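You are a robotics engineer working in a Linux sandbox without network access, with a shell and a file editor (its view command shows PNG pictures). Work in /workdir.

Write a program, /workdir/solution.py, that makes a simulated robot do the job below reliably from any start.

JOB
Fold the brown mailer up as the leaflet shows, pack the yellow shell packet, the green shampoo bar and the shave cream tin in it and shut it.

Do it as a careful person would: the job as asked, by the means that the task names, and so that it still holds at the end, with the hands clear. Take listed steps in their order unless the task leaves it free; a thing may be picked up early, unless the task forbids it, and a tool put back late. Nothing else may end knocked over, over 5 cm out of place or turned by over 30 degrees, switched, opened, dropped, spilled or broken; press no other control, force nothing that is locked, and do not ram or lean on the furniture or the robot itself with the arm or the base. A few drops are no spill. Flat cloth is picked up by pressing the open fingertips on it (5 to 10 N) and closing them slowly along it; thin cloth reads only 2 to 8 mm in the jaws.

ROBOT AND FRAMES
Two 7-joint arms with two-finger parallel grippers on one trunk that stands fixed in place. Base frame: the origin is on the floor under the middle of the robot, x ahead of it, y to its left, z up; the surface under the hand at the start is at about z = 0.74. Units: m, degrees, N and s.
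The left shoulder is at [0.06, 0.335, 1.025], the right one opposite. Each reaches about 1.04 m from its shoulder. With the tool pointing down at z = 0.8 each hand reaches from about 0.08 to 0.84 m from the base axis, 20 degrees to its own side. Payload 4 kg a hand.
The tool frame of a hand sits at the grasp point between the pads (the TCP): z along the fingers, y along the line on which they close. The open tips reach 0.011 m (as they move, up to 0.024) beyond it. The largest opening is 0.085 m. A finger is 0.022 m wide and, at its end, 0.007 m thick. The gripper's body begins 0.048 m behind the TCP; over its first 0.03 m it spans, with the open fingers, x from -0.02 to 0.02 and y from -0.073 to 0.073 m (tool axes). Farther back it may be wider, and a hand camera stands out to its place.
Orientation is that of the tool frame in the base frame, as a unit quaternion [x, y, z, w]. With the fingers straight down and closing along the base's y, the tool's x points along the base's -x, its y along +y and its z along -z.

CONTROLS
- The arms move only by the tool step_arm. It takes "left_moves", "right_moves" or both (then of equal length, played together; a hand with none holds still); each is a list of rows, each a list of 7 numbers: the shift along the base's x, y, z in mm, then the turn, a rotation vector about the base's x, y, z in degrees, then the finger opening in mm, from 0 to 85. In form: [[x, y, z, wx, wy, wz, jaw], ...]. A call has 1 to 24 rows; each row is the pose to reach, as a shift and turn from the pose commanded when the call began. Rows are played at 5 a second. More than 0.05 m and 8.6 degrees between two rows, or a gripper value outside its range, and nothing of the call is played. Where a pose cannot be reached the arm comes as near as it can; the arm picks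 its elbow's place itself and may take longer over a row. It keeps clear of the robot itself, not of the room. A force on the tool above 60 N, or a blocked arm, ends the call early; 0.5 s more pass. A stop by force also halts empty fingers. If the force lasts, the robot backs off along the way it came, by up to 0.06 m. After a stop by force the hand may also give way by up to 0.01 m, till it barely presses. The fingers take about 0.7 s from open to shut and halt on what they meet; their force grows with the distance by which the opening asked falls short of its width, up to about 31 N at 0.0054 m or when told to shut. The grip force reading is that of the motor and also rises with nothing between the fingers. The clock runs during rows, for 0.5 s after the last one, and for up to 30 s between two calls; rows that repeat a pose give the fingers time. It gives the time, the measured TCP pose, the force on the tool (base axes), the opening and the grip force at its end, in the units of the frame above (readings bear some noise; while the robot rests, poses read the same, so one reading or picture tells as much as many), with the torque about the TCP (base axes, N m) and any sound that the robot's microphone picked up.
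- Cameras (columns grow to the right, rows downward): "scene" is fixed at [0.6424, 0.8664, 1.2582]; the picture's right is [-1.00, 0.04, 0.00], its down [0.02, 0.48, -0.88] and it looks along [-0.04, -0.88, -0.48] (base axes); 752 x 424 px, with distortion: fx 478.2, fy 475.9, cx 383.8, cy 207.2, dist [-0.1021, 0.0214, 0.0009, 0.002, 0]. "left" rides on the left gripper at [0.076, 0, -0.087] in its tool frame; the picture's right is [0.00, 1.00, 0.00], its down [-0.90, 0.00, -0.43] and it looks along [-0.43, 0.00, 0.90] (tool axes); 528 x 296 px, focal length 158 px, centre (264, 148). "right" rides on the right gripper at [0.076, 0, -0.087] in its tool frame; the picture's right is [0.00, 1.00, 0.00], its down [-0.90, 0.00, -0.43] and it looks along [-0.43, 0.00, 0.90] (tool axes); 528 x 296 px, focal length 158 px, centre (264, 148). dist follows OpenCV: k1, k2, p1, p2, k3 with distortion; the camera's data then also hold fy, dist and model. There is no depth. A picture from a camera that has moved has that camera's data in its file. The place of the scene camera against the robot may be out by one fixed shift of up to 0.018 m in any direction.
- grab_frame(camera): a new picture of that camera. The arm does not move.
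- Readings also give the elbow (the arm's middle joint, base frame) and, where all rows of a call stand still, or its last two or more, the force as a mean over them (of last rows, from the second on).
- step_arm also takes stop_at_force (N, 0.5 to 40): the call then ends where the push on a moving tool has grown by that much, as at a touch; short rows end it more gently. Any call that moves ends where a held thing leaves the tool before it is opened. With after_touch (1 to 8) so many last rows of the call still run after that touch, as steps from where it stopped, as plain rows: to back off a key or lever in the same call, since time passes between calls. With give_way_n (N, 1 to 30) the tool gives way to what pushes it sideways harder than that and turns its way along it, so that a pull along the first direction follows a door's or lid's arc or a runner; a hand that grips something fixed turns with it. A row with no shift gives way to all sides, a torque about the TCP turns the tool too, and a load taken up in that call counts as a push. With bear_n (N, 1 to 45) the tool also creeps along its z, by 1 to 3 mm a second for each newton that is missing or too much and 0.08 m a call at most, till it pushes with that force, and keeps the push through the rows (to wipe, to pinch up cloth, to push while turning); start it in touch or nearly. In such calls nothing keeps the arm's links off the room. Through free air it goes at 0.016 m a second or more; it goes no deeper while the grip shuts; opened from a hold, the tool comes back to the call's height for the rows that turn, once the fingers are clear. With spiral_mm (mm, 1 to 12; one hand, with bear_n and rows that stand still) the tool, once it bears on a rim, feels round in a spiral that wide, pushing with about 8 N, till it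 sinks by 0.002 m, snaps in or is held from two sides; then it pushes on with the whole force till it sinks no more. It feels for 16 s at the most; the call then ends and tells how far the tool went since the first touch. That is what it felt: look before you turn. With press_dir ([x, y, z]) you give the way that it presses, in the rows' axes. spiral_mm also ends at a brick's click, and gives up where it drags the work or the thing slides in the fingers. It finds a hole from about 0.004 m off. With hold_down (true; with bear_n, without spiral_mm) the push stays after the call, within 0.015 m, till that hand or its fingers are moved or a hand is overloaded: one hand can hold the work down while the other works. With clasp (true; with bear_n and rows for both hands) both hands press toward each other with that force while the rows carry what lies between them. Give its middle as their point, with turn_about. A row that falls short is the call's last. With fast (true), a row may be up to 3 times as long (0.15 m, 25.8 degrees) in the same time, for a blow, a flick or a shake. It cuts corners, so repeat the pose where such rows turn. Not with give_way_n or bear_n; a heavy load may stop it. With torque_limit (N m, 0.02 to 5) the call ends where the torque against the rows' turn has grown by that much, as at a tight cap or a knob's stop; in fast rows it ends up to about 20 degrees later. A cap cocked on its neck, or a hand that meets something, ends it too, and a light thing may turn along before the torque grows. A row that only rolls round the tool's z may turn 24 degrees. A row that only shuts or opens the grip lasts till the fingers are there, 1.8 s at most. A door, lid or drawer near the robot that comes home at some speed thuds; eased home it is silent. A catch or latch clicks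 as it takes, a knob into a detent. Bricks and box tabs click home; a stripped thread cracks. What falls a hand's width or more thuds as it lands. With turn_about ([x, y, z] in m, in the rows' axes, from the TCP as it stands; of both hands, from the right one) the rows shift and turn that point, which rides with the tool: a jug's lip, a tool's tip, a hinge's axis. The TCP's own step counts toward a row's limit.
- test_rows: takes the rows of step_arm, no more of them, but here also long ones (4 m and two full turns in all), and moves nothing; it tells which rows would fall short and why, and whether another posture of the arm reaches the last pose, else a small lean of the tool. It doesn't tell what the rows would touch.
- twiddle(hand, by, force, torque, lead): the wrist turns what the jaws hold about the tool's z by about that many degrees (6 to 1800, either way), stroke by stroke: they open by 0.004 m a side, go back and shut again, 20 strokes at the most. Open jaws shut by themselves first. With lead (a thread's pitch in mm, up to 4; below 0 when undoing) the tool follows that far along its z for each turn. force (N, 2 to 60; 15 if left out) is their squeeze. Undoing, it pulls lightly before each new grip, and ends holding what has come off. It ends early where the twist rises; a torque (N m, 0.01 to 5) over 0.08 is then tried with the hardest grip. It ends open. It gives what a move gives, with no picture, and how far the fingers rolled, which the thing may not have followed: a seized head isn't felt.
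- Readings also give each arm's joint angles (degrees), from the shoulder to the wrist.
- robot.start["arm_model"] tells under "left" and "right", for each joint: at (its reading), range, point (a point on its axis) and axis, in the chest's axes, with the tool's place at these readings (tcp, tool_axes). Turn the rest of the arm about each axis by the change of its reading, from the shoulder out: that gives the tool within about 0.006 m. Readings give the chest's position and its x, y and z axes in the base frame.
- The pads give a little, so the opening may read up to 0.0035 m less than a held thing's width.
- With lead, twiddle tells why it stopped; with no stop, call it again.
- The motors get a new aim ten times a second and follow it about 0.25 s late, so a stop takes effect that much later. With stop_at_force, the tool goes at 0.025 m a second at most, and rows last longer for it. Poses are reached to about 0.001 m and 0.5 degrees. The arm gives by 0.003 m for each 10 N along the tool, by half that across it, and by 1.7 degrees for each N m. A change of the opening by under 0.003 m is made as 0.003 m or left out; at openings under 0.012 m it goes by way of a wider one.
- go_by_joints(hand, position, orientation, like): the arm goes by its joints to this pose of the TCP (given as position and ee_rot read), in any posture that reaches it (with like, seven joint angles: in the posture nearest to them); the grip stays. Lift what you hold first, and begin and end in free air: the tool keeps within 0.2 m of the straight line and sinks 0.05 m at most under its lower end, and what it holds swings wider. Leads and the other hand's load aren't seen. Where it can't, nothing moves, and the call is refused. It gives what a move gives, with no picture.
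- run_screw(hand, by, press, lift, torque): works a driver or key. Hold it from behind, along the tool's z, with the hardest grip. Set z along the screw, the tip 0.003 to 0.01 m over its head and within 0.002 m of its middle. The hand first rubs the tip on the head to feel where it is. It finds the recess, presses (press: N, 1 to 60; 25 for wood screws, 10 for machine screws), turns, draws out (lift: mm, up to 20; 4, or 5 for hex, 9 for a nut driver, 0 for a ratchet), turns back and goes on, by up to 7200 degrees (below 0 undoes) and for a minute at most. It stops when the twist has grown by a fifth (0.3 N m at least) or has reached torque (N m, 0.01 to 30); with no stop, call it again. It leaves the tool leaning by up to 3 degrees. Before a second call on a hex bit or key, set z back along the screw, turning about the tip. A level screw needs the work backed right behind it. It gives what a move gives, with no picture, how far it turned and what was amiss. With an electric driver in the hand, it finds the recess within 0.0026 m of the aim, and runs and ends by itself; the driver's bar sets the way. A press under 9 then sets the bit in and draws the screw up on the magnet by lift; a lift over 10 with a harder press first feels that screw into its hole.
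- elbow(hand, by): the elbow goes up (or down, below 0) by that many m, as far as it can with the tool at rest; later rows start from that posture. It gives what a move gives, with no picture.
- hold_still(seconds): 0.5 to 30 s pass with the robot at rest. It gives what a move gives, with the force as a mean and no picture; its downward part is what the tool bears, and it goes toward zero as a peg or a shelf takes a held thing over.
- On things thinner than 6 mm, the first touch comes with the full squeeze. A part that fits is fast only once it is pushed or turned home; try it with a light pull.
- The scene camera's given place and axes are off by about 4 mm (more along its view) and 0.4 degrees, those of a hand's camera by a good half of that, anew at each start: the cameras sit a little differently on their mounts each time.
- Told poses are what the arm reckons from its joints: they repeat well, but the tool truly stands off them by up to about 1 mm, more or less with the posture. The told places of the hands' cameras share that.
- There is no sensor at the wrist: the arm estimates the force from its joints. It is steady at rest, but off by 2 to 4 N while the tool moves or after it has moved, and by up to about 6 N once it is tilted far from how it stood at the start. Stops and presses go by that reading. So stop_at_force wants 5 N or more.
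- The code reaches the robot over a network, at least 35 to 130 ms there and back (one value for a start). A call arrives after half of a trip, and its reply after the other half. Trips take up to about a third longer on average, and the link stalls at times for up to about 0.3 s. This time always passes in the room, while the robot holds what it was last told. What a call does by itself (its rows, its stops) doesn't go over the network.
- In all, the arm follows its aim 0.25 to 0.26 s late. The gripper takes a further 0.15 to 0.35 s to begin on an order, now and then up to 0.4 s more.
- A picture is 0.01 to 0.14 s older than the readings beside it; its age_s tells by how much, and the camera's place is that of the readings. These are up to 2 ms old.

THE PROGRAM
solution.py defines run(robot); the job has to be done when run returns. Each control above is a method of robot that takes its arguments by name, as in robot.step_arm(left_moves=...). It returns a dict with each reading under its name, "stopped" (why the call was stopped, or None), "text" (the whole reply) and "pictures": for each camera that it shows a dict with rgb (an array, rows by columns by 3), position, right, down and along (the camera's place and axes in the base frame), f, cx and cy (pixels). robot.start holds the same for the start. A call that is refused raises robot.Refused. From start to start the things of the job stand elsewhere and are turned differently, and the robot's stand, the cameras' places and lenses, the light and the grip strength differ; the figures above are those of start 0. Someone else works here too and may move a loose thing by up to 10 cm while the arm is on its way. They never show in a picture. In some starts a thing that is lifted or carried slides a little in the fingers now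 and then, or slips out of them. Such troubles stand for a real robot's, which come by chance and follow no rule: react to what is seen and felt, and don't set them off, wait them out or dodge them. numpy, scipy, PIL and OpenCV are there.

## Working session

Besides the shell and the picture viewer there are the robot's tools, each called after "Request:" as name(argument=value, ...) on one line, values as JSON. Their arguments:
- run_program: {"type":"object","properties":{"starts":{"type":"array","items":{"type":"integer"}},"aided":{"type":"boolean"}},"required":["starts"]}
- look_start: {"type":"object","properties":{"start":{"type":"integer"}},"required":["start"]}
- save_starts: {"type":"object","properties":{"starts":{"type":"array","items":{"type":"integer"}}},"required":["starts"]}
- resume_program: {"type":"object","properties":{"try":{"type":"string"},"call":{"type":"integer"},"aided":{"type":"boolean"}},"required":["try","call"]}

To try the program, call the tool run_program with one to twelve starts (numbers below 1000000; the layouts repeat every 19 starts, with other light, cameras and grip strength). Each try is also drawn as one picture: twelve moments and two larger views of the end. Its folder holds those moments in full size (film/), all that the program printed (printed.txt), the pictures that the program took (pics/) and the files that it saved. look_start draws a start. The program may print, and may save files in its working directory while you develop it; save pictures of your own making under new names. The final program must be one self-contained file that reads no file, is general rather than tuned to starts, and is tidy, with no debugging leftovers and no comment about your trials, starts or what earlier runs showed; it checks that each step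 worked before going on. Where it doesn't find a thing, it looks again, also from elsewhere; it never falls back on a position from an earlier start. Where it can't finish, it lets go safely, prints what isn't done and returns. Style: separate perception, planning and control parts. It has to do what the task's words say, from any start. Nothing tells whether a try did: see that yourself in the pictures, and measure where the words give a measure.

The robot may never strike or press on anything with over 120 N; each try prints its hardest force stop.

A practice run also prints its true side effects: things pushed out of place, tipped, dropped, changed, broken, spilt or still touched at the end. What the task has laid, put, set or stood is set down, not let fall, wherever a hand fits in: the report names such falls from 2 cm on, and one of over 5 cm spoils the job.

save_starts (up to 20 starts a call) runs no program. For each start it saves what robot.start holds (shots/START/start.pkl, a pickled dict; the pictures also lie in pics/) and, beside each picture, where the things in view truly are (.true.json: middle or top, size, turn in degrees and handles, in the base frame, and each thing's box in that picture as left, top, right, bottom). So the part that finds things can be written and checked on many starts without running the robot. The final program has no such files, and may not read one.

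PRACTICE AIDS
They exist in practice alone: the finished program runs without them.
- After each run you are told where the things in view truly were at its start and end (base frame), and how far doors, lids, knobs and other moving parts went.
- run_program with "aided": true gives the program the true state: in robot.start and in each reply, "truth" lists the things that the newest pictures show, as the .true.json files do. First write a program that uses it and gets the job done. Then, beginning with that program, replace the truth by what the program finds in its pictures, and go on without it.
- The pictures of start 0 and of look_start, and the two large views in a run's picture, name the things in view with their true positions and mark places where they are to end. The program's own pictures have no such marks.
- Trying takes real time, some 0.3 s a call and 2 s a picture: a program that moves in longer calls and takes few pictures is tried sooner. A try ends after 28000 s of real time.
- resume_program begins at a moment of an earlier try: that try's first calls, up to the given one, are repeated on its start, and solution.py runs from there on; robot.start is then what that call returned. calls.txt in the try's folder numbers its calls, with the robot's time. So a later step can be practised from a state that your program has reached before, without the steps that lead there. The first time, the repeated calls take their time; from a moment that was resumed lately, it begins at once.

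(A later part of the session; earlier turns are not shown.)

View /workdir/tmp/a.png

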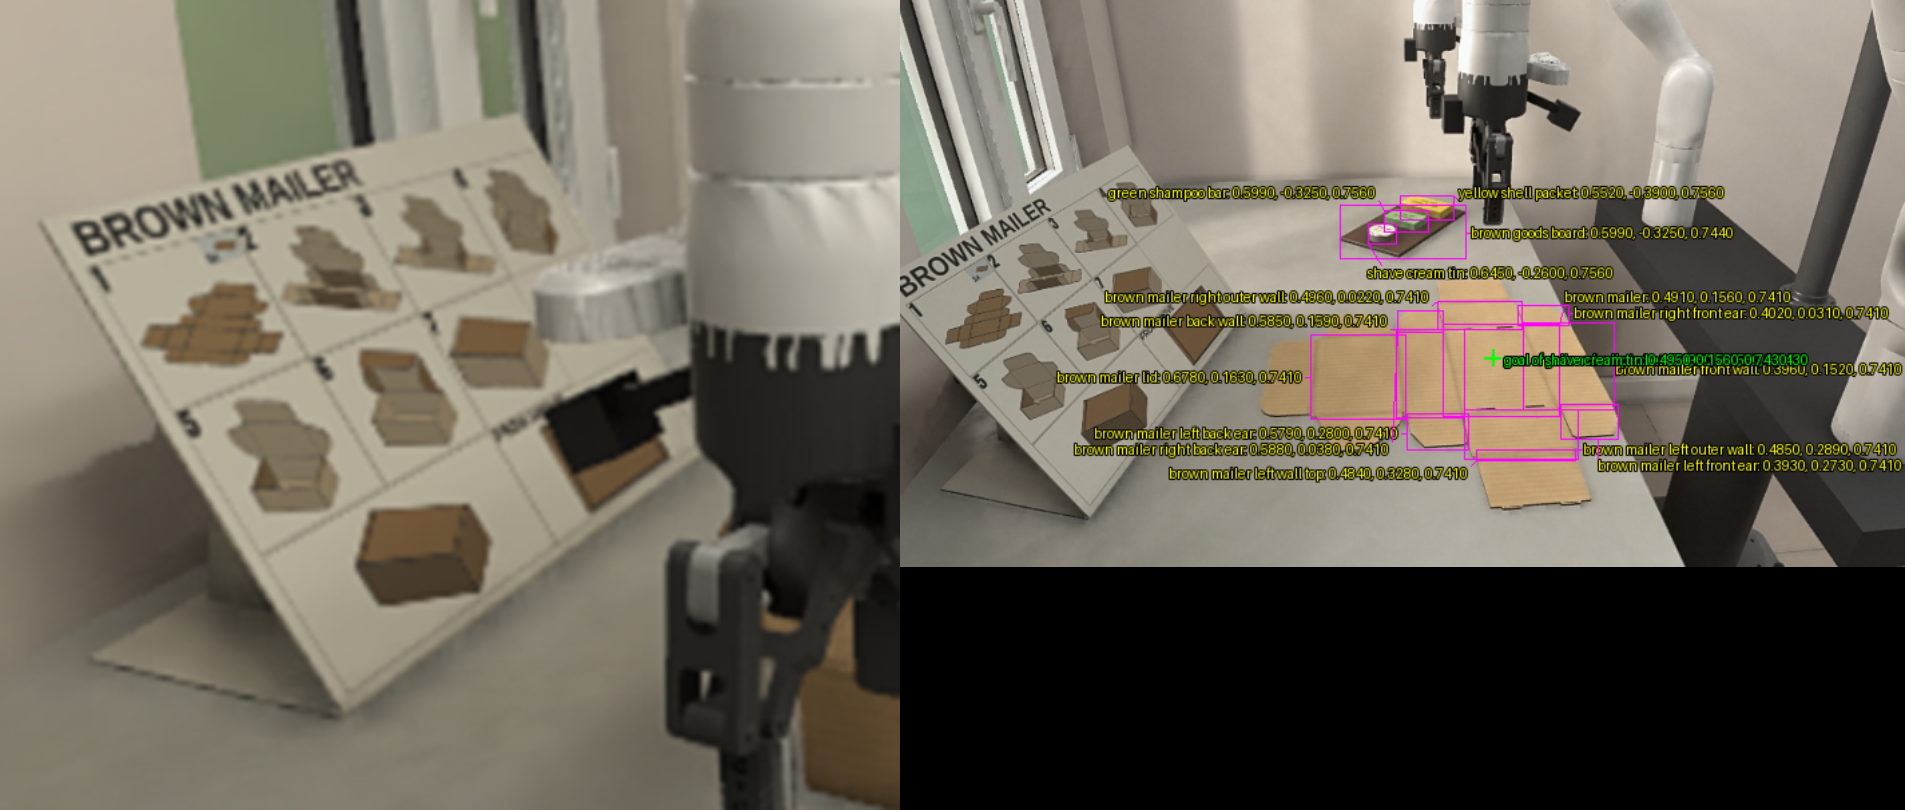

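Request:
run_program(starts=[112,113,114,115,116,117,118,2051,30417,77123,450902,918273], aided=false)

```text
start 112: the program ran to its end; ended at 871 s after 509 calls; force stops 0; side effects: none; picture: runs/052_start112/film.png
truly, at the start (base frame, m): brown mailer middle [0.447, 0.29, 0.741], turned -80.0 degrees; yellow shell packet middle [0.565, -0.081, 0.756], turned -26.0 degrees; brown mailer inside top [0.451, 0.291, 0.743], turned -80.0 degrees; green shampoo bar middle [0.53, -0.153, 0.756], turned -26.0 degrees; shave cream tin middle [0.495, -0.224, 0.756], turned -26.0 degrees; brown mailer back wall middle [0.541, 0.306, 0.741], turned to -0.0 degrees (shut 90.0, open 0.0); brown mailer lid middle [0.632, 0.322, 0.741], turned to -0.0 degrees (shut 90.0, open 0.0); brown mailer right back ear middle [0.56, 0.187, 0.741], turned to 0.0 degrees (shut 90.0, open 0.0); brown mailer right lid wing middle [0.652, 0.211, 0.741], turned to 0.0 degrees (shut 90.0, open 0.0); brown mailer left back ear middle [0.518, 0.426, 0.741], turned to 0.0 degrees (shut 90.0, open 0.0); brown mailer left lid wing middle [0.612, 0.434, 0.741], turned to 0.0 degrees (shut 90.0, open 0.0); brown mailer right outer wall middle [0.47, 0.158, 0.741], turned to -0.0 degrees (shut 90.0, open 0.0); brown mailer tuck flap middle [0.72, 0.338, 0.741], turned to -0.0 degrees (shut 90.0, open 0.0); brown mailer left outer wall middle [0.424, 0.422, 0.741], turned to -0.0 degrees (shut 90.0, open 0.0); brown mailer right wall top middle [0.477, 0.12, 0.741], turned to 0.0 degrees (shut 90.0, open 0.0); brown mailer front wall middle [0.354, 0.274, 0.741], turned to 0.0 degrees (shut 90.0, open 0.0)
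truly, at the end (base frame, m): brown mailer middle [0.476, 0.23, 0.741], turned -85.0 degrees; brown mailer right wall top middle [0.483, 0.135, 0.812], turned to 93.3 degrees (shut 90.0, open 0.0); brown mailer right outer wall middle [0.483, 0.132, 0.777], turned to 89.6 degrees (shut 90.0, open 0.0); brown mailer right lid wing middle [0.484, 0.147, 0.784], turned to 97.1 degrees (shut 90.0, open 0.0); brown mailer right inner wall middle [0.483, 0.139, 0.777], turned to 86.1 degrees (shut 90.0, open 0.0); brown mailer left wall top middle [0.468, 0.325, 0.812], turned to 93.7 degrees (shut 90.0, open 0.0); brown mailer left outer wall middle [0.468, 0.328, 0.777], turned to 89.6 degrees (shut 90.0, open 0.0); brown mailer left lid wing middle [0.47, 0.314, 0.784], turned to 96.8 degrees (shut 90.0, open 0.0); brown mailer lid middle [0.476, 0.23, 0.81], turned to 91.2 degrees (shut 90.0, open 0.0); brown mailer front wall middle [0.416, 0.225, 0.777], turned to 89.3 degrees (shut 90.0, open 0.0); brown mailer tuck flap middle [0.419, 0.226, 0.776], turned to 88.4 degrees (shut 90.0, open 0.0); brown mailer back wall middle [0.534, 0.235, 0.777], turned to 91.0 degrees (shut 90.0, open 0.0); brown goods board middle [0.53, -0.153, 0.744], turned -26.0 degrees
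truly, parts that move: brown mailer back wall turns from 90 (shut) to 0 (open) degrees: -0 at the start, -0 to 162.3 on the way, 91 at the end; brown mailer lid turns from 90 (shut) to 0 (open) degrees: -0 at the start, -13.7 to 91.4 on the way, 91.2 at the end; brown mailer right back ear turns from 90 (shut) to 0 (open) degrees: 0 at the start, -77.6 to 149.5 on the way, 89.5 at the end; brown mailer right lid wing turns from 90 (shut) to 0 (open) degrees: 0 at the start, -1.5 to 166.8 on the way, 97.1 at the end; brown mailer left back ear turns from 90 (shut) to 0 (open) degrees: 0 at the start, -77.6 to 147.9 on the way, 89.5 at the end; brown mailer left lid wing turns from 90 (shut) to 0 (open) degrees: 0 at the start, -11.7 to 166.2 on the way, 96.8 at the end; brown mailer right outer wall turns from 90 (shut) to 0 (open) degrees: -0 at the start, -0.1 to 90.4 on the way, 89.6 at the end; brown mailer tuck flap turns from 90 (shut) to 0 (open) degrees: -0 at the start, -0 to 119 on the way, 88.4 at the end
Trying to pack the green shampoo bar: what was carried has left the fingers.
The mailer is folded, packed and shut.

start 113: the program ran to its end; ended at 800 s after 446 calls; force stops 0; side effects: none; picture: runs/052_start113/film.png
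truly, at the start (base frame, m): brown mailer middle [0.442, 0.3, 0.741], turned -103.0 degrees; yellow shell packet middle [0.643, -0.082, 0.756], turned -45.0 degrees; brown mailer inside top [0.446, 0.299, 0.743], turned -103.0 degrees; green shampoo bar middle [0.587, -0.139, 0.756], turned -45.0 degrees; shave cream tin middle [0.53, -0.196, 0.756], turned -45.0 degrees; brown mailer back wall middle [0.534, 0.279, 0.741], turned to -0.0 degrees (shut 90.0, open 0.0); brown goods board middle [0.587, -0.139, 0.744], turned -45.0 degrees; brown mailer front wall middle [0.35, 0.321, 0.741], turned to 0.0 degrees (shut 90.0, open 0.0); brown mailer right outer wall middle [0.412, 0.169, 0.741], turned to -0.0 degrees (shut 90.0, open 0.0); brown mailer right back ear middle [0.506, 0.161, 0.741], turned to 0.0 degrees (shut 90.0, open 0.0); brown mailer left outer wall middle [0.472, 0.43, 0.741], turned to -0.0 degrees (shut 90.0, open 0.0); brown mailer left back ear middle [0.56, 0.397, 0.741], turned to 0.0 degrees (shut 90.0, open 0.0); brown mailer right inner wall middle [0.395, 0.094, 0.741], turned to 0.0 degrees (shut 90.0, open 0.0); brown mailer right front ear middle [0.324, 0.202, 0.741], turned to -0.0 degrees (shut 90.0, open 0.0); brown mailer lid middle [0.625, 0.258, 0.741], turned to -0.0 degrees (shut 90.0, open 0.0); brown mailer right wall top middle [0.404, 0.131, 0.741], turned to 0.0 degrees (shut 90.0, open 0.0)
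truly, at the end (base frame, m): brown mailer middle [0.465, 0.226, 0.741], turned -93.0 degrees; brown mailer right wall top middle [0.46, 0.131, 0.812], turned to 92.8 degrees (shut 90.0, open 0.0); brown mailer right outer wall middle [0.46, 0.128, 0.777], turned to 89.6 degrees (shut 90.0, open 0.0); brown mailer right lid wing middle [0.462, 0.142, 0.784], turned to 96.5 degrees (shut 90.0, open 0.0); brown mailer right inner wall middle [0.46, 0.135, 0.777], turned to 86.6 degrees (shut 90.0, open 0.0); brown mailer left wall top middle [0.469, 0.321, 0.813], turned to 87.7 degrees (shut 90.0, open 0.0); brown mailer left outer wall middle [0.47, 0.324, 0.777], turned to 89.6 degrees (shut 90.0, open 0.0); brown mailer left lid wing middle [0.47, 0.31, 0.784], turned to 96.7 degrees (shut 90.0, open 0.0); brown mailer lid middle [0.465, 0.226, 0.81], turned to 91.2 degrees (shut 90.0, open 0.0); brown mailer front wall middle [0.405, 0.229, 0.777], turned to 89.3 degrees (shut 90.0, open 0.0); brown mailer tuck flap middle [0.408, 0.229, 0.776], turned to 88.4 degrees (shut 90.0, open 0.0); brown mailer back wall middle [0.523, 0.223, 0.777], turned to 91.1 degrees (shut 90.0, open 0.0); brown goods board middle [0.587, -0.139, 0.744], turned -45.0 degrees; teal t-shirt middle [0.71, 0.793, 0.772], its own corners (two of the hem, then the upper outer ends) [[0.715, 0.714, 0.741], [0.707, 0.786, 0.741], [0.809, 0.843, 0.741], [0.634, 0.738, 0.741]], the middle of its top edge [0.733, 0.877, 0.745], 20% lying open
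truly, parts that move: brown mailer back wall turns from 90 (shut) to 0 (open) degrees: -0 at the start, -0 to 162.3 on the way, 91.1 at the end; brown mailer front wall turns from 90 (shut) to 0 (open) degrees: 0 at the start, 0 to 163.2 on the way, 89.3 at the end; brown mailer right outer wall turns from 90 (shut) to 0 (open) degrees: -0 at the start, -0.1 to 90.4 on the way, 89.6 at the end; brown mailer right back ear turns from 90 (shut) to 0 (open) degrees: 0 at the start, -77.7 to 148 on the way, 89.5 at the end; brown mailer left outer wall turns from 90 (shut) to 0 (open) degrees: -0 at the start, -0 to 90.3 on the way, 89.6 at the end; brown mailer left back ear turns from 90 (shut) to 0 (open) degrees: 0 at the start, -77.7 to 148.4 on the way, 89.5 at the end; brown mailer right inner wall turns from 90 (shut) to 0 (open) degrees: 0 at the start, 0 to 109.2 on the way, 86.6 at the end; brown mailer right front ear turns from 90 (shut) to 0 (open) degrees: -0 at the start, -78.8 to 145.1 on the way, 89.5 at the end
The mailer is folded, packed and shut.

start 114: the program ran to its end; ended at 840 s after 480 calls; force stops 0; side effects: none; picture: runs/052_start114/film.png
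truly, at the start (base frame, m): brown mailer middle [0.491, 0.156, 0.741], turned -88.0 degrees; yellow shell packet middle [0.552, -0.39, 0.756], turned 145.0 degrees; brown mailer inside top [0.495, 0.156, 0.743], turned -88.0 degrees; green shampoo bar middle [0.599, -0.325, 0.756], turned 145.0 degrees; shave cream tin middle [0.645, -0.26, 0.756], turned 145.0 degrees; brown mailer back wall middle [0.585, 0.159, 0.741], turned to -0.0 degrees (shut 90.0, open 0.0); brown mailer right back ear middle [0.588, 0.038, 0.741], turned to 0.0 degrees (shut 90.0, open 0.0); brown mailer right outer wall middle [0.496, 0.022, 0.741], turned to -0.0 degrees (shut 90.0, open 0.0); brown mailer front wall middle [0.396, 0.152, 0.741], turned to 0.0 degrees (shut 90.0, open 0.0); brown mailer right wall top middle [0.497, -0.017, 0.741], turned to 0.0 degrees (shut 90.0, open 0.0); brown mailer lid middle [0.678, 0.163, 0.741], turned to -0.0 degrees (shut 90.0, open 0.0); brown mailer right front ear middle [0.402, 0.031, 0.741], turned to -0.0 degrees (shut 90.0, open 0.0); brown mailer right lid wing middle [0.682, 0.049, 0.741], turned to 0.0 degrees (shut 90.0, open 0.0); brown mailer left back ear middle [0.579, 0.28, 0.741], turned to 0.0 degrees (shut 90.0, open 0.0); brown mailer right inner wall middle [0.499, -0.055, 0.741], turned to 0.0 degrees (shut 90.0, open 0.0); brown mailer left outer wall middle [0.485, 0.289, 0.741], turned to -0.0 degrees (shut 90.0, open 0.0)
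truly, at the end (base frame, m): brown mailer middle [0.464, 0.225, 0.741], turned -90.0 degrees; brown mailer right wall top middle [0.464, 0.13, 0.812], turned to 93.7 degrees (shut 90.0, open 0.0); brown mailer right outer wall middle [0.464, 0.126, 0.777], turned to 89.6 degrees (shut 90.0, open 0.0); brown mailer right lid wing middle [0.465, 0.141, 0.784], turned to 97.5 degrees (shut 90.0, open 0.0); brown mailer right inner wall middle [0.464, 0.133, 0.777], turned to 85.7 degrees (shut 90.0, open 0.0); brown mailer left wall top middle [0.465, 0.32, 0.812], turned to 93.7 degrees (shut 90.0, open 0.0); brown mailer left outer wall middle [0.465, 0.323, 0.777], turned to 89.6 degrees (shut 90.0, open 0.0); brown mailer left lid wing middle [0.466, 0.308, 0.784], turned to 97.5 degrees (shut 90.0, open 0.0); brown mailer lid middle [0.464, 0.225, 0.81], turned to 91.2 degrees (shut 90.0, open 0.0); brown mailer front wall middle [0.405, 0.225, 0.777], turned to 89.3 degrees (shut 90.0, open 0.0); brown mailer tuck flap middle [0.408, 0.225, 0.776], turned to 88.4 degrees (shut 90.0, open 0.0); brown mailer back wall middle [0.523, 0.224, 0.777], turned to 91.1 degrees (shut 90.0, open 0.0); teal t-shirt middle [0.76, 0.643, 0.772], its own corners (two of the hem, then the upper outer ends) [[0.765, 0.564, 0.741], [0.757, 0.636, 0.741], [0.859, 0.693, 0.741], [0.684, 0.589, 0.741]], the middle of its top edge [0.783, 0.727, 0.745], 20% lying open
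truly, parts that move: brown mailer back wall turns from 90 (shut) to 0 (open) degrees: -0 at the start, -0 to 162.4 on the way, 91.1 at the end; brown mailer right back ear turns from 90 (shut) to 0 (open) degrees: 0 at the start, -78.1 to 147.9 on the way, 89.5 at the end; brown mailer right outer wall turns from 90 (shut) to 0 (open) degrees: -0 at the start, -0 to 90.4 on the way, 89.6 at the end; brown mailer front wall turns from 90 (shut) to 0 (open) degrees: 0 at the start, 0 to 163 on the way, 89.3 at the end; brown mailer right wall top turns from 90 (shut) to 0 (open) degrees: 0 at the start, -0.3 to 99.2 on the way, 93.7 at the end; brown mailer lid turns from 90 (shut) to 0 (open) degrees: -0 at the start, -16.8 to 91.3 on the way, 91.2 at the end; brown mailer right front ear turns from 90 (shut) to 0 (open) degrees: -0 at the start, -78.8 to 140.6 on the way, 89.5 at the end; brown mailer right lid wing turns from 90 (shut) to 0 (open) degrees: 0 at the start, 0 to 167.7 on the way, 97.5 at the end
Trying to pack the shave cream tin: what was carried has left the fingers.
The mailer is folded, packed and shut.

start 115: the program ran to its end; ended at 849 s after 494 calls; force stops 0; side effects: none; picture: runs/052_start115/film.png
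truly, at the start (base frame, m): brown mailer middle [0.418, 0.198, 0.741], turned -70.0 degrees; yellow shell packet middle [0.44, -0.275, 0.756], turned 100.0 degrees; brown mailer inside top [0.422, 0.2, 0.743], turned -70.0 degrees; green shampoo bar middle [0.518, -0.261, 0.756], turned 100.0 degrees; shave cream tin middle [0.597, -0.248, 0.756], turned 100.0 degrees; brown goods board middle [0.518, -0.261, 0.744], turned 100.0 degrees; brown mailer right inner wall middle [0.492, 0.0, 0.741], turned to 0.0 degrees (shut 90.0, open 0.0); brown mailer front wall middle [0.33, 0.166, 0.741], turned to 0.0 degrees (shut 90.0, open 0.0); brown mailer back wall middle [0.507, 0.231, 0.741], turned to -0.0 degrees (shut 90.0, open 0.0); brown mailer right outer wall middle [0.465, 0.073, 0.741], turned to -0.0 degrees (shut 90.0, open 0.0); brown mailer right front ear middle [0.373, 0.052, 0.741], turned to -0.0 degrees (shut 90.0, open 0.0); brown mailer right back ear middle [0.548, 0.117, 0.741], turned to 0.0 degrees (shut 90.0, open 0.0); brown mailer right wall top middle [0.478, 0.036, 0.741], turned to 0.0 degrees (shut 90.0, open 0.0); brown mailer left outer wall middle [0.372, 0.324, 0.741], turned to -0.0 degrees (shut 90.0, open 0.0); brown mailer left front ear middle [0.289, 0.28, 0.741], turned to -0.0 degrees (shut 90.0, open 0.0); brown mailer left back ear middle [0.463, 0.345, 0.741], turned to 0.0 degrees (shut 90.0, open 0.0)
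truly, at the end (base frame, m): brown mailer middle [0.467, 0.223, 0.741], turned -88.0 degrees; brown mailer right wall top middle [0.47, 0.128, 0.812], turned to 93.7 degrees (shut 90.0, open 0.0); brown mailer right outer wall middle [0.47, 0.124, 0.777], turned to 89.6 degrees (shut 90.0, open 0.0); brown mailer right lid wing middle [0.471, 0.139, 0.784], turned to 96.8 degrees (shut 90.0, open 0.0); brown mailer right inner wall middle [0.47, 0.131, 0.777], turned to 85.7 degrees (shut 90.0, open 0.0); brown mailer left wall top middle [0.465, 0.318, 0.813], turned to 86.2 degrees (shut 90.0, open 0.0); brown mailer left outer wall middle [0.465, 0.321, 0.777], turned to 89.6 degrees (shut 90.0, open 0.0); brown mailer left lid wing middle [0.466, 0.306, 0.784], turned to 97.9 degrees (shut 90.0, open 0.0); brown mailer lid middle [0.468, 0.223, 0.81], turned to 91.2 degrees (shut 90.0, open 0.0); brown mailer front wall middle [0.408, 0.221, 0.777], turned to 89.3 degrees (shut 90.0, open 0.0); brown mailer tuck flap middle [0.411, 0.221, 0.776], turned to 88.4 degrees (shut 90.0, open 0.0); brown mailer back wall middle [0.526, 0.224, 0.777], turned to 91.1 degrees (shut 90.0, open 0.0); teal t-shirt middle [0.66, 0.693, 0.772], its own corners (two of the hem, then the upper outer ends) [[0.665, 0.614, 0.741], [0.657, 0.686, 0.741], [0.759, 0.743, 0.741], [0.584, 0.638, 0.741]], the middle of its top edge [0.683, 0.777, 0.745], 20% lying open; brown goods board middle [0.518, -0.261, 0.744], turned 100.0 degrees
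truly, parts that move: brown mailer right inner wall turns from 90 (shut) to 0 (open) degrees: 0 at the start, 0 to 99.5 on the way, 85.7 at the end; brown mailer front wall turns from 90 (shut) to 0 (open) degrees: 0 at the start, 0 to 163.1 on the way, 89.3 at the end; brown mailer back wall turns from 90 (shut) to 0 (open) degrees: -0 at the start, -0 to 162.1 on the way, 91.1 at the end; brown mailer right outer wall turns from 90 (shut) to 0 (open) degrees: -0 at the start, -0.1 to 90.4 on the way, 89.6 at the end; brown mailer right front ear turns from 90 (shut) to 0 (open) degrees: -0 at the start, -78.8 to 141.8 on the way, 89.5 at the end; brown mailer right back ear turns from 90 (shut) to 0 (open) degrees: 0 at the start, -77.1 to 150.2 on the way, 89.5 at the end; brown mailer right wall top turns from 90 (shut) to 0 (open) degrees: 0 at the start, -0.3 to 99.1 on the way, 93.7 at the end; brown mailer left outer wall turns from 90 (shut) to 0 (open) degrees: -0 at the start, -0 to 90.3 on the way, 89.6 at the end
Trying to pack the green shampoo bar: what was carried has left the fingers.
The mailer is folded, packed and shut.

start 116: the program ran to its end; ended at 976 s after 547 calls; force stops 0; side effects: none; picture: runs/052_start116/film.png
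truly, at the start (base frame, m): brown mailer middle [0.53, 0.045, 0.741], turned -67.0 degrees; yellow shell packet middle [0.595, -0.305, 0.756], turned -64.0 degrees; brown mailer inside top [0.534, 0.047, 0.743], turned -67.0 degrees; green shampoo bar middle [0.523, -0.34, 0.756], turned -64.0 degrees; shave cream tin middle [0.451, -0.374, 0.756], turned -64.0 degrees; brown mailer back wall middle [0.617, 0.082, 0.741], turned to -0.0 degrees (shut 90.0, open 0.0); brown mailer left outer wall middle [0.478, 0.168, 0.741], turned to -0.0 degrees (shut 90.0, open 0.0); brown mailer left back ear middle [0.568, 0.193, 0.741], turned to 0.0 degrees (shut 90.0, open 0.0); brown mailer front wall middle [0.444, 0.008, 0.741], turned to 0.0 degrees (shut 90.0, open 0.0); brown mailer left wall top middle [0.462, 0.204, 0.741], turned to 0.0 degrees (shut 90.0, open 0.0); brown mailer left front ear middle [0.397, 0.12, 0.741], turned to -0.0 degrees (shut 90.0, open 0.0); brown mailer right outer wall middle [0.583, -0.078, 0.741], turned to -0.0 degrees (shut 90.0, open 0.0); brown mailer lid middle [0.703, 0.119, 0.741], turned to -0.0 degrees (shut 90.0, open 0.0); brown mailer right back ear middle [0.664, -0.03, 0.741], turned to 0.0 degrees (shut 90.0, open 0.0); brown mailer left inner wall middle [0.447, 0.239, 0.741], turned to 0.0 degrees (shut 90.0, open 0.0); brown mailer left lid wing middle [0.658, 0.223, 0.741], turned to 0.0 degrees (shut 90.0, open 0.0)
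truly, at the end (base frame, m): brown mailer middle [0.482, 0.225, 0.741], turned -91.0 degrees; brown mailer right wall top middle [0.48, 0.13, 0.812], turned to 93.4 degrees (shut 90.0, open 0.0); brown mailer right outer wall middle [0.48, 0.127, 0.777], turned to 89.6 degrees (shut 90.0, open 0.0); brown mailer right lid wing middle [0.482, 0.142, 0.784], turned to 97.5 degrees (shut 90.0, open 0.0); brown mailer right inner wall middle [0.48, 0.134, 0.777], turned to 86.0 degrees (shut 90.0, open 0.0); brown mailer left wall top middle [0.483, 0.321, 0.812], turned to 93.7 degrees (shut 90.0, open 0.0); brown mailer left outer wall middle [0.483, 0.324, 0.777], turned to 89.6 degrees (shut 90.0, open 0.0); brown mailer left front ear middle [0.45, 0.321, 0.776], turned to 89.5 degrees (shut 90.0, open 0.0); brown mailer left lid wing middle [0.484, 0.309, 0.784], turned to 96.7 degrees (shut 90.0, open 0.0); brown mailer lid middle [0.482, 0.225, 0.81], turned to 91.2 degrees (shut 90.0, open 0.0); brown mailer front wall middle [0.422, 0.226, 0.777], turned to 89.3 degrees (shut 90.0, open 0.0); brown mailer tuck flap middle [0.425, 0.226, 0.776], turned to 88.4 degrees (shut 90.0, open 0.0); brown mailer back wall middle [0.54, 0.225, 0.777], turned to 91.1 degrees (shut 90.0, open 0.0); teal t-shirt middle [0.711, 0.593, 0.772], its own corners (two of the hem, then the upper outer ends) [[0.715, 0.514, 0.741], [0.707, 0.586, 0.741], [0.809, 0.642, 0.741], [0.634, 0.538, 0.741]], the middle of its top edge [0.734, 0.677, 0.745], 20% lying open
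truly, parts that move: brown mailer back wall turns from 90 (shut) to 0 (open) degrees: -0 at the start, -0 to 162.4 on the way, 91.1 at the end; brown mailer left outer wall turns from 90 (shut) to 0 (open) degrees: -0 at the start, -0 to 90.3 on the way, 89.6 at the end; brown mailer left back ear turns from 90 (shut) to 0 (open) degrees: 0 at the start, -78.3 to 147.4 on the way, 89.5 at the end; brown mailer front wall turns from 90 (shut) to 0 (open) degrees: 0 at the start, 0 to 163.3 on the way, 89.3 at the end; brown mailer left wall top turns from 90 (shut) to 0 (open) degrees: 0 at the start, -0.5 to 99.3 on the way, 93.7 at the end; brown mailer left front ear turns from 90 (shut) to 0 (open) degrees: -0 at the start, -78.8 to 149.7 on the way, 89.5 at the end; brown mailer right outer wall turns from 90 (shut) to 0 (open) degrees: -0 at the start, -0 to 90.4 on the way, 89.6 at the end; brown mailer lid turns from 90 (shut) to 0 (open) degrees: -0 at the start, -16.1 to 91.3 on the way, 91.2 at the end
Trying to pack the yellow shell packet: what was carried has left the fingers.
Trying to pack the shave cream tin: what was carried has left the fingers.
The mailer is folded, packed and shut.

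start 117: the program ran to its end; ended at 853 s after 484 calls; force stops 0; side effects: none; picture: runs/052_start117/film.png
truly, at the start (base frame, m): brown mailer middle [0.435, 0.073, 0.741], turned -133.0 degrees; yellow shell packet middle [0.391, -0.268, 0.756], turned 56.0 degrees; brown mailer inside top [0.438, 0.07, 0.743], turned -133.0 degrees; green shampoo bar middle [0.458, -0.313, 0.756], turned 56.0 degrees; shave cream tin middle [0.524, -0.358, 0.756], turned 56.0 degrees; brown goods board middle [0.458, -0.313, 0.744], turned 56.0 degrees; brown mailer front wall middle [0.366, 0.137, 0.741], turned to 0.0 degrees (shut 90.0, open 0.0); brown mailer left outer wall middle [0.526, 0.171, 0.741], turned to -0.0 degrees (shut 90.0, open 0.0); brown mailer back wall middle [0.504, 0.009, 0.741], turned to -0.0 degrees (shut 90.0, open 0.0); brown mailer left front ear middle [0.449, 0.225, 0.741], turned to -0.0 degrees (shut 90.0, open 0.0); brown mailer left back ear middle [0.586, 0.099, 0.741], turned to 0.0 degrees (shut 90.0, open 0.0); brown mailer left wall top middle [0.553, 0.2, 0.741], turned to 0.0 degrees (shut 90.0, open 0.0); brown mailer right outer wall middle [0.344, -0.025, 0.741], turned to -0.0 degrees (shut 90.0, open 0.0); brown mailer right front ear middle [0.284, 0.048, 0.741], turned to -0.0 degrees (shut 90.0, open 0.0); brown mailer left inner wall middle [0.579, 0.228, 0.741], turned to 0.0 degrees (shut 90.0, open 0.0); brown mailer right back ear middle [0.42, -0.079, 0.741], turned to 0.0 degrees (shut 90.0, open 0.0)
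truly, at the end (base frame, m): brown mailer middle [0.47, 0.223, 0.741], turned -93.0 degrees; brown mailer right wall top middle [0.466, 0.128, 0.812], turned to 93.4 degrees (shut 90.0, open 0.0); brown mailer right outer wall middle [0.465, 0.125, 0.777], turned to 89.6 degrees (shut 90.0, open 0.0); brown mailer right lid wing middle [0.467, 0.139, 0.784], turned to 96.3 degrees (shut 90.0, open 0.0); brown mailer right inner wall middle [0.466, 0.132, 0.777], turned to 86.0 degrees (shut 90.0, open 0.0); brown mailer left wall top middle [0.474, 0.319, 0.812], turned to 93.7 degrees (shut 90.0, open 0.0); brown mailer left outer wall middle [0.474, 0.322, 0.777], turned to 89.6 degrees (shut 90.0, open 0.0); brown mailer left lid wing middle [0.475, 0.307, 0.784], turned to 96.4 degrees (shut 90.0, open 0.0); brown mailer lid middle [0.47, 0.223, 0.81], turned to 91.2 degrees (shut 90.0, open 0.0); brown mailer front wall middle [0.41, 0.226, 0.777], turned to 89.3 degrees (shut 90.0, open 0.0); brown mailer tuck flap middle [0.413, 0.226, 0.776], turned to 88.4 degrees (shut 90.0, open 0.0); brown mailer back wall middle [0.528, 0.221, 0.777], turned to 91.1 degrees (shut 90.0, open 0.0); teal t-shirt middle [0.61, 0.643, 0.772], its own corners (two of the hem, then the upper outer ends) [[0.615, 0.564, 0.741], [0.607, 0.636, 0.741], [0.709, 0.693, 0.741], [0.534, 0.588, 0.741]], the middle of its top edge [0.633, 0.727, 0.745], 20% lying open; brown goods board middle [0.458, -0.313, 0.744], turned 56.0 degrees
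truly, parts that move: brown mailer front wall turns from 90 (shut) to 0 (open) degrees: 0 at the start, 0 to 163.4 on the way, 89.3 at the end; brown mailer left outer wall turns from 90 (shut) to 0 (open) degrees: -0 at the start, -0 to 90.4 on the way, 89.6 at the end; brown mailer back wall turns from 90 (shut) to 0 (open) degrees: -0 at the start, -0 to 162.3 on the way, 91.1 at the end; brown mailer left front ear turns from 90 (shut) to 0 (open) degrees: -0 at the start, -78.8 to 146 on the way, 89.5 at the end; brown mailer left back ear turns from 90 (shut) to 0 (open) degrees: 0 at the start, -77.8 to 147.5 on the way, 89.5 at the end; brown mailer left wall top turns from 90 (shut) to 0 (open) degrees: 0 at the start, -0.6 to 99.3 on the way, 93.7 at the end; brown mailer right outer wall turns from 90 (shut) to 0 (open) degrees: -0 at the start, -0 to 90.4 on the way, 89.6 at the end; brown mailer right front ear turns from 90 (shut) to 0 (open) degrees: -0 at the start, -78.8 to 144.4 on the way, 89.5 at the end
The mailer is folded, packed and shut.

start 118: the program ran to its end; ended at 787 s after 446 calls; force stops 0; side effects: none; picture: runs/052_start118/film.png
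truly, at the start (base frame, m): brown mailer middle [0.362, 0.245, 0.741], turned -86.0 degrees; yellow shell packet middle [0.342, -0.133, 0.756], turned 13.0 degrees; brown mailer inside top [0.366, 0.245, 0.743], turned -86.0 degrees; green shampoo bar middle [0.36, -0.211, 0.756], turned 13.0 degrees; shave cream tin middle [0.378, -0.289, 0.756], turned 13.0 degrees; brown mailer back wall middle [0.456, 0.252, 0.741], turned to -0.0 degrees (shut 90.0, open 0.0); brown mailer lid middle [0.549, 0.259, 0.741], turned to -0.0 degrees (shut 90.0, open 0.0); brown mailer left back ear middle [0.445, 0.373, 0.741], turned to 0.0 degrees (shut 90.0, open 0.0); brown mailer left lid wing middle [0.54, 0.372, 0.741], turned to 0.0 degrees (shut 90.0, open 0.0); brown mailer right back ear middle [0.464, 0.131, 0.741], turned to 0.0 degrees (shut 90.0, open 0.0); brown mailer right lid wing middle [0.557, 0.146, 0.741], turned to 0.0 degrees (shut 90.0, open 0.0); brown mailer tuck flap middle [0.638, 0.266, 0.741], turned to -0.0 degrees (shut 90.0, open 0.0); brown mailer left outer wall middle [0.352, 0.378, 0.741], turned to -0.0 degrees (shut 90.0, open 0.0); brown goods board middle [0.36, -0.211, 0.744], turned 13.0 degrees; brown mailer right outer wall middle [0.372, 0.111, 0.741], turned to -0.0 degrees (shut 90.0, open 0.0); brown mailer left wall top middle [0.349, 0.417, 0.741], turned to 0.0 degrees (shut 90.0, open 0.0)
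truly, at the end (base frame, m): brown mailer middle [0.464, 0.222, 0.741], turned -88.0 degrees; brown mailer right wall top middle [0.467, 0.127, 0.812], turned to 93.5 degrees (shut 90.0, open 0.0); brown mailer right outer wall middle [0.467, 0.123, 0.777], turned to 89.6 degrees (shut 90.0, open 0.0); brown mailer right lid wing middle [0.468, 0.139, 0.784], turned to 99.4 degrees (shut 90.0, open 0.0); brown mailer right inner wall middle [0.466, 0.13, 0.777], turned to 85.9 degrees (shut 90.0, open 0.0); brown mailer left wall top middle [0.461, 0.317, 0.812], turned to 91.2 degrees (shut 90.0, open 0.0); brown mailer left outer wall middle [0.46, 0.32, 0.777], turned to 89.6 degrees (shut 90.0, open 0.0); brown mailer left lid wing middle [0.462, 0.305, 0.784], turned to 98.2 degrees (shut 90.0, open 0.0); brown mailer lid middle [0.464, 0.222, 0.81], turned to 91.2 degrees (shut 90.0, open 0.0); brown mailer front wall middle [0.404, 0.22, 0.777], turned to 89.3 degrees (shut 90.0, open 0.0); brown mailer tuck flap middle [0.407, 0.22, 0.776], turned to 88.4 degrees (shut 90.0, open 0.0); brown mailer back wall middle [0.522, 0.224, 0.777], turned to 91.1 degrees (shut 90.0, open 0.0); brown goods board middle [0.36, -0.211, 0.744], turned 13.0 degrees; teal t-shirt middle [0.61, 0.743, 0.772], its own corners (two of the hem, then the upper outer ends) [[0.615, 0.664, 0.741], [0.607, 0.736, 0.741], [0.709, 0.793, 0.741], [0.534, 0.688, 0.741]], the middle of its top edge [0.633, 0.827, 0.745], 20% lying open
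truly, parts that move: brown mailer back wall turns from 90 (shut) to 0 (open) degrees: -0 at the start, -0 to 162.2 on the way, 91.1 at the end; brown mailer lid turns from 90 (shut) to 0 (open) degrees: -0 at the start, -16.2 to 91.3 on the way, 91.2 at the end; brown mailer left back ear turns from 90 (shut) to 0 (open) degrees: 0 at the start, -77.4 to 148.8 on the way, 89.5 at the end; brown mailer left lid wing turns from 90 (shut) to 0 (open) degrees: 0 at the start, -11.8 to 168.6 on the way, 98.2 at the end; brown mailer right back ear turns from 90 (shut) to 0 (open) degrees: 0 at the start, -77.4 to 149.8 on the way, 89.5 at the end; brown mailer right lid wing turns from 90 (shut) to 0 (open) degrees: 0 at the start, 0 to 170.5 on the way, 99.4 at the end; brown mailer tuck flap turns from 90 (shut) to 0 (open) degrees: -0 at the start, -0 to 118.9 on the way, 88.4 at the end; brown mailer left outer wall turns from 90 (shut) to 0 (open) degrees: -0 at the start, -0 to 90.3 on the way, 89.6 at the end
The mailer is folded, packed and shut.

start 2051: the program ran to its end; ended at 799 s after 447 calls; force stops 0; side effects: none; picture: runs/052_start2051/film.png
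truly, at the start (base frame, m): brown mailer middle [0.442, 0.3, 0.741], turned -103.0 degrees; yellow shell packet middle [0.643, -0.082, 0.756], turned -45.0 degrees; brown mailer inside top [0.446, 0.299, 0.743], turned -103.0 degrees; green shampoo bar middle [0.587, -0.139, 0.756], turned -45.0 degrees; shave cream tin middle [0.53, -0.196, 0.756], turned -45.0 degrees; brown goods board middle [0.587, -0.139, 0.744], turned -45.0 degrees; brown mailer back wall middle [0.534, 0.279, 0.741], turned to -0.0 degrees (shut 90.0, open 0.0); brown mailer right back ear middle [0.506, 0.161, 0.741], turned to 0.0 degrees (shut 90.0, open 0.0); brown mailer right outer wall middle [0.412, 0.169, 0.741], turned to -0.0 degrees (shut 90.0, open 0.0); brown mailer front wall middle [0.35, 0.321, 0.741], turned to 0.0 degrees (shut 90.0, open 0.0); brown mailer lid middle [0.625, 0.258, 0.741], turned to -0.0 degrees (shut 90.0, open 0.0); brown mailer right wall top middle [0.404, 0.131, 0.741], turned to 0.0 degrees (shut 90.0, open 0.0); brown mailer left back ear middle [0.56, 0.397, 0.741], turned to 0.0 degrees (shut 90.0, open 0.0); brown mailer right front ear middle [0.324, 0.202, 0.741], turned to -0.0 degrees (shut 90.0, open 0.0); brown mailer right lid wing middle [0.6, 0.147, 0.741], turned to 0.0 degrees (shut 90.0, open 0.0); brown mailer left outer wall middle [0.472, 0.43, 0.741], turned to -0.0 degrees (shut 90.0, open 0.0)
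truly, at the end (base frame, m): brown mailer middle [0.464, 0.222, 0.741], turned -93.0 degrees; brown mailer right wall top middle [0.459, 0.127, 0.812], turned to 93.4 degrees (shut 90.0, open 0.0); brown mailer right outer wall middle [0.459, 0.124, 0.777], turned to 89.6 degrees (shut 90.0, open 0.0); brown mailer right lid wing middle [0.461, 0.139, 0.784], turned to 97.3 degrees (shut 90.0, open 0.0); brown mailer right inner wall middle [0.459, 0.131, 0.777], turned to 86.0 degrees (shut 90.0, open 0.0); brown mailer left wall top middle [0.468, 0.317, 0.812], turned to 92.7 degrees (shut 90.0, open 0.0); brown mailer left outer wall middle [0.468, 0.321, 0.777], turned to 89.6 degrees (shut 90.0, open 0.0); brown mailer lid middle [0.464, 0.222, 0.81], turned to 91.2 degrees (shut 90.0, open 0.0); brown mailer left lid wing middle [0.469, 0.305, 0.784], turned to 97.7 degrees (shut 90.0, open 0.0); brown mailer front wall middle [0.404, 0.225, 0.777], turned to 89.3 degrees (shut 90.0, open 0.0); brown mailer tuck flap middle [0.407, 0.225, 0.776], turned to 88.4 degrees (shut 90.0, open 0.0); brown mailer back wall middle [0.522, 0.219, 0.777], turned to 91.1 degrees (shut 90.0, open 0.0); brown goods board middle [0.587, -0.139, 0.744], turned -45.0 degrees; teal t-shirt middle [0.71, 0.793, 0.772], its own corners (two of the hem, then the upper outer ends) [[0.715, 0.714, 0.741], [0.707, 0.786, 0.741], [0.809, 0.843, 0.741], [0.634, 0.738, 0.741]], the middle of its top edge [0.733, 0.877, 0.745], 20% lying open
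truly, parts that move: brown mailer back wall turns from 90 (shut) to 0 (open) degrees: -0 at the start, -0 to 162.2 on the way, 91.1 at the end; brown mailer right back ear turns from 90 (shut) to 0 (open) degrees: 0 at the start, -77.2 to 149.9 on the way, 89.5 at the end; brown mailer right outer wall turns from 90 (shut) to 0 (open) degrees: -0 at the start, -0 to 90.4 on the way, 89.6 at the end; brown mailer front wall turns from 90 (shut) to 0 (open) degrees: 0 at the start, 0 to 163.2 on the way, 89.3 at the end; brown mailer lid turns from 90 (shut) to 0 (open) degrees: -0 at the start, -16.7 to 91.3 on the way, 91.2 at the end; brown mailer right wall top turns from 90 (shut) to 0 (open) degrees: 0 at the start, -0.3 to 98.7 on the way, 93.4 at the end; brown mailer left back ear turns from 90 (shut) to 0 (open) degrees: 0 at the start, -77.2 to 146.4 on the way, 89.5 at the end; brown mailer right front ear turns from 90 (shut) to 0 (open) degrees: -0 at the start, -78.8 to 142.4 on the way, 89.5 at the end
The mailer is folded, packed and shut.

start 30417: the program ran to its end; ended at 862 s after 493 calls; force stops 0; side effects: none; picture: runs/052_start30417/film.png
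truly, at the start (base frame, m): brown mailer middle [0.447, 0.29, 0.741], turned -80.0 degrees; yellow shell packet middle [0.565, -0.08, 0.756], turned -26.0 degrees; brown mailer inside top [0.451, 0.291, 0.743], turned -80.0 degrees; green shampoo bar middle [0.53, -0.152, 0.756], turned -26.0 degrees; shave cream tin middle [0.495, -0.224, 0.756], turned -26.0 degrees; brown goods board middle [0.53, -0.152, 0.744], turned -26.0 degrees; brown mailer right inner wall middle [0.484, 0.082, 0.741], turned to 0.0 degrees (shut 90.0, open 0.0); brown mailer front wall middle [0.354, 0.274, 0.741], turned to 0.0 degrees (shut 90.0, open 0.0); brown mailer back wall middle [0.54, 0.307, 0.741], turned to -0.0 degrees (shut 90.0, open 0.0); brown mailer left outer wall middle [0.424, 0.422, 0.741], turned to -0.0 degrees (shut 90.0, open 0.0); brown mailer left front ear middle [0.334, 0.394, 0.741], turned to -0.0 degrees (shut 90.0, open 0.0); brown mailer left back ear middle [0.518, 0.426, 0.741], turned to 0.0 degrees (shut 90.0, open 0.0); brown mailer left wall top middle [0.417, 0.46, 0.741], turned to 0.0 degrees (shut 90.0, open 0.0); brown mailer right wall top middle [0.477, 0.12, 0.741], turned to 0.0 degrees (shut 90.0, open 0.0); brown mailer right outer wall middle [0.47, 0.158, 0.741], turned to -0.0 degrees (shut 90.0, open 0.0); brown mailer right front ear middle [0.376, 0.155, 0.741], turned to -0.0 degrees (shut 90.0, open 0.0)
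truly, at the end (base frame, m): brown mailer middle [0.472, 0.238, 0.741], turned -91.0 degrees; brown mailer right wall top middle [0.47, 0.143, 0.813], turned to 88.2 degrees (shut 90.0, open 0.0); brown mailer right outer wall middle [0.47, 0.139, 0.777], turned to 89.6 degrees (shut 90.0, open 0.0); brown mailer right lid wing middle [0.472, 0.155, 0.784], turned to 97.9 degrees (shut 90.0, open 0.0); brown mailer right inner wall middle [0.47, 0.146, 0.778], turned to 91.2 degrees (shut 90.0, open 0.0); brown mailer left wall top middle [0.474, 0.333, 0.812], turned to 93.7 degrees (shut 90.0, open 0.0); brown mailer left outer wall middle [0.474, 0.336, 0.777], turned to 89.6 degrees (shut 90.0, open 0.0); brown mailer lid middle [0.472, 0.238, 0.81], turned to 91.2 degrees (shut 90.0, open 0.0); brown mailer left lid wing middle [0.475, 0.321, 0.784], turned to 97.6 degrees (shut 90.0, open 0.0); brown mailer front wall middle [0.413, 0.239, 0.777], turned to 89.3 degrees (shut 90.0, open 0.0); brown mailer tuck flap middle [0.416, 0.239, 0.776], turned to 88.4 degrees (shut 90.0, open 0.0); brown mailer back wall middle [0.53, 0.237, 0.777], turned to 91.1 degrees (shut 90.0, open 0.0); brown goods board middle [0.53, -0.152, 0.744], turned -26.0 degrees; teal t-shirt middle [0.71, 0.793, 0.772], its own corners (two of the hem, then the upper outer ends) [[0.715, 0.714, 0.741], [0.707, 0.786, 0.741], [0.809, 0.843, 0.741], [0.634, 0.738, 0.741]], the middle of its top edge [0.733, 0.877, 0.745], 20% lying open
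truly, parts that move: brown mailer right inner wall turns from 90 (shut) to 0 (open) degrees: 0 at the start, 0 to 109.5 on the way, 91.2 at the end; brown mailer front wall turns from 90 (shut) to 0 (open) degrees: 0 at the start, 0 to 163.3 on the way, 89.3 at the end; brown mailer back wall turns from 90 (shut) to 0 (open) degrees: -0 at the start, -0 to 162.3 on the way, 91.1 at the end; brown mailer left outer wall turns from 90 (shut) to 0 (open) degrees: -0 at the start, -0 to 90.3 on the way, 89.6 at the end; brown mailer left front ear turns from 90 (shut) to 0 (open) degrees: -0 at the start, -78.8 to 141.8 on the way, 89.5 at the end; brown mailer left back ear turns from 90 (shut) to 0 (open) degrees: 0 at the start, -77.6 to 149.7 on the way, 89.5 at the end; brown mailer left wall top turns from 90 (shut) to 0 (open) degrees: 0 at the start, -0.4 to 99.5 on the way, 93.7 at the end; brown mailer right wall top turns from 90 (shut) to 0 (open) degrees: 0 at the start, -0.3 to 99.1 on the way, 88.2 at the end
The mailer is folded, packed and shut.

start 77123: the program ran to its end; ended at 725 s after 412 calls; force stops 0; side effects: none; picture: runs/052_start77123/film.png
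truly, at the start (base frame, m): brown mailer middle [0.53, 0.045, 0.741], turned -67.0 degrees; yellow shell packet middle [0.595, -0.305, 0.756], turned -64.0 degrees; brown mailer inside top [0.534, 0.047, 0.743], turned -67.0 degrees; green shampoo bar middle [0.523, -0.339, 0.756], turned -64.0 degrees; shave cream tin middle [0.451, -0.374, 0.756], turned -64.0 degrees; brown mailer front wall middle [0.444, 0.008, 0.741], turned to 0.0 degrees (shut 90.0, open 0.0); brown mailer left front ear middle [0.397, 0.12, 0.741], turned to -0.0 degrees (shut 90.0, open 0.0); brown mailer right front ear middle [0.493, -0.103, 0.741], turned to -0.0 degrees (shut 90.0, open 0.0); brown mailer left outer wall middle [0.478, 0.169, 0.741], turned to -0.0 degrees (shut 90.0, open 0.0); brown mailer left wall top middle [0.462, 0.204, 0.741], turned to 0.0 degrees (shut 90.0, open 0.0); brown goods board middle [0.523, -0.339, 0.744], turned -64.0 degrees; brown mailer left inner wall middle [0.447, 0.239, 0.741], turned to 0.0 degrees (shut 90.0, open 0.0); brown mailer right outer wall middle [0.583, -0.078, 0.741], turned to -0.0 degrees (shut 90.0, open 0.0); brown mailer back wall middle [0.617, 0.083, 0.741], turned to -0.0 degrees (shut 90.0, open 0.0); brown mailer left back ear middle [0.568, 0.194, 0.741], turned to 0.0 degrees (shut 90.0, open 0.0); brown mailer right wall top middle [0.598, -0.113, 0.741], turned to 0.0 degrees (shut 90.0, open 0.0)
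truly, at the end (base frame, m): brown mailer middle [0.471, 0.223, 0.741], turned -91.0 degrees; yellow shell packet middle [0.595, -0.305, 0.756], turned -64.0 degrees; brown mailer inside top [0.475, 0.223, 0.743], turned -91.0 degrees; green shampoo bar middle [0.523, -0.339, 0.756], turned -64.0 degrees; shave cream tin middle [0.451, -0.374, 0.756], turned -64.0 degrees; brown mailer right lid wing middle [0.534, 0.108, 0.87], turned to 0.0 degrees (shut 90.0, open 0.0); brown mailer right wall top middle [0.469, 0.128, 0.812], turned to 92.7 degrees (shut 90.0, open 0.0); brown mailer left lid wing middle [0.537, 0.335, 0.87], turned to 0.5 degrees (shut 90.0, open 0.0); brown mailer tuck flap middle [0.543, 0.222, 0.959], turned to 0.6 degrees (shut 90.0, open 0.0); brown mailer right outer wall middle [0.469, 0.124, 0.777], turned to 89.6 degrees (shut 90.0, open 0.0); brown mailer right inner wall middle [0.469, 0.131, 0.777], turned to 86.7 degrees (shut 90.0, open 0.0); brown mailer right back ear middle [0.502, 0.127, 0.776], turned to 89.5 degrees (shut 90.0, open 0.0); brown mailer lid middle [0.536, 0.222, 0.87], turned to -3.8 degrees (shut 90.0, open 0.0); brown mailer left wall top middle [0.472, 0.318, 0.812], turned to 92.4 degrees (shut 90.0, open 0.0); brown mailer left outer wall middle [0.472, 0.321, 0.777], turned to 89.6 degrees (shut 90.0, open 0.0); brown mailer left inner wall middle [0.472, 0.314, 0.777], turned to 87.1 degrees (shut 90.0, open 0.0)
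truly, parts that move: brown mailer front wall turns from 90 (shut) to 0 (open) degrees: 0 at the start, 0 to 163.2 on the way, 89.3 at the end; brown mailer left front ear turns from 90 (shut) to 0 (open) degrees: -0 at the start, -78.8 to 143.6 on the way, 89.5 at the end; brown mailer right front ear turns from 90 (shut) to 0 (open) degrees: -0 at the start, -78.8 to 142.3 on the way, 89.5 at the end; brown mailer left outer wall turns from 90 (shut) to 0 (open) degrees: -0 at the start, -0 to 90.3 on the way, 89.6 at the end; brown mailer left wall top turns from 90 (shut) to 0 (open) degrees: 0 at the start, -0.4 to 99.2 on the way, 92.4 at the end; brown mailer left inner wall turns from 90 (shut) to 0 (open) degrees: 0 at the start, 0 to 100 on the way, 87.1 at the end; brown mailer right outer wall turns from 90 (shut) to 0 (open) degrees: -0 at the start, -0 to 90.4 on the way, 89.6 at the end; brown mailer back wall turns from 90 (shut) to 0 (open) degrees: -0 at the start, -0 to 162.2 on the way, 89.1 at the end
Trying to pack the yellow shell packet: the yellow shell packet is not to be seen in the mailer.
Trying to pack the yellow shell packet: the yellow shell packet is not to be seen in the mailer.
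Trying to pack the yellow shell packet: the yellow shell packet is not to be seen in the mailer.
Trying to pack the yellow shell packet: the yellow shell packet is not to be seen in the mailer.
Not done: pack the yellow shell packet; pack the green shampoo bar; pack the shave cream tin; fold the tuck flap in; fold the left wing in; fold the right wing in; shut the lid.

start 450902: the program ran to its end; ended at 804 s after 449 calls; force stops 0; side effects: none; picture: runs/052_start450902/film.png
truly, at the start (base frame, m): brown mailer middle [0.409, 0.266, 0.741], turned -100.0 degrees; yellow shell packet middle [0.535, -0.149, 0.756], turned 99.0 degrees; brown mailer inside top [0.413, 0.265, 0.743], turned -100.0 degrees; green shampoo bar middle [0.614, -0.136, 0.756], turned 99.0 degrees; shave cream tin middle [0.693, -0.123, 0.756], turned 99.0 degrees; brown mailer back wall middle [0.503, 0.25, 0.741], turned to -0.0 degrees (shut 90.0, open 0.0); brown goods board middle [0.614, -0.136, 0.744], turned 99.0 degrees; brown mailer right back ear middle [0.481, 0.13, 0.741], turned to 0.0 degrees (shut 90.0, open 0.0); brown mailer lid middle [0.594, 0.234, 0.741], turned to -0.0 degrees (shut 90.0, open 0.0); brown mailer right lid wing middle [0.575, 0.122, 0.741], turned to 0.0 degrees (shut 90.0, open 0.0); brown mailer left back ear middle [0.522, 0.369, 0.741], turned to 0.0 degrees (shut 90.0, open 0.0); brown mailer right outer wall middle [0.387, 0.134, 0.741], turned to -0.0 degrees (shut 90.0, open 0.0); brown mailer left lid wing middle [0.614, 0.345, 0.741], turned to 0.0 degrees (shut 90.0, open 0.0); brown mailer right wall top middle [0.38, 0.095, 0.741], turned to 0.0 degrees (shut 90.0, open 0.0); brown mailer left outer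 wall middle [0.432, 0.398, 0.741], turned to -0.0 degrees (shut 90.0, open 0.0); brown mailer front wall middle [0.317, 0.282, 0.741], turned to -0.0 degrees (shut 90.0, open 0.0)
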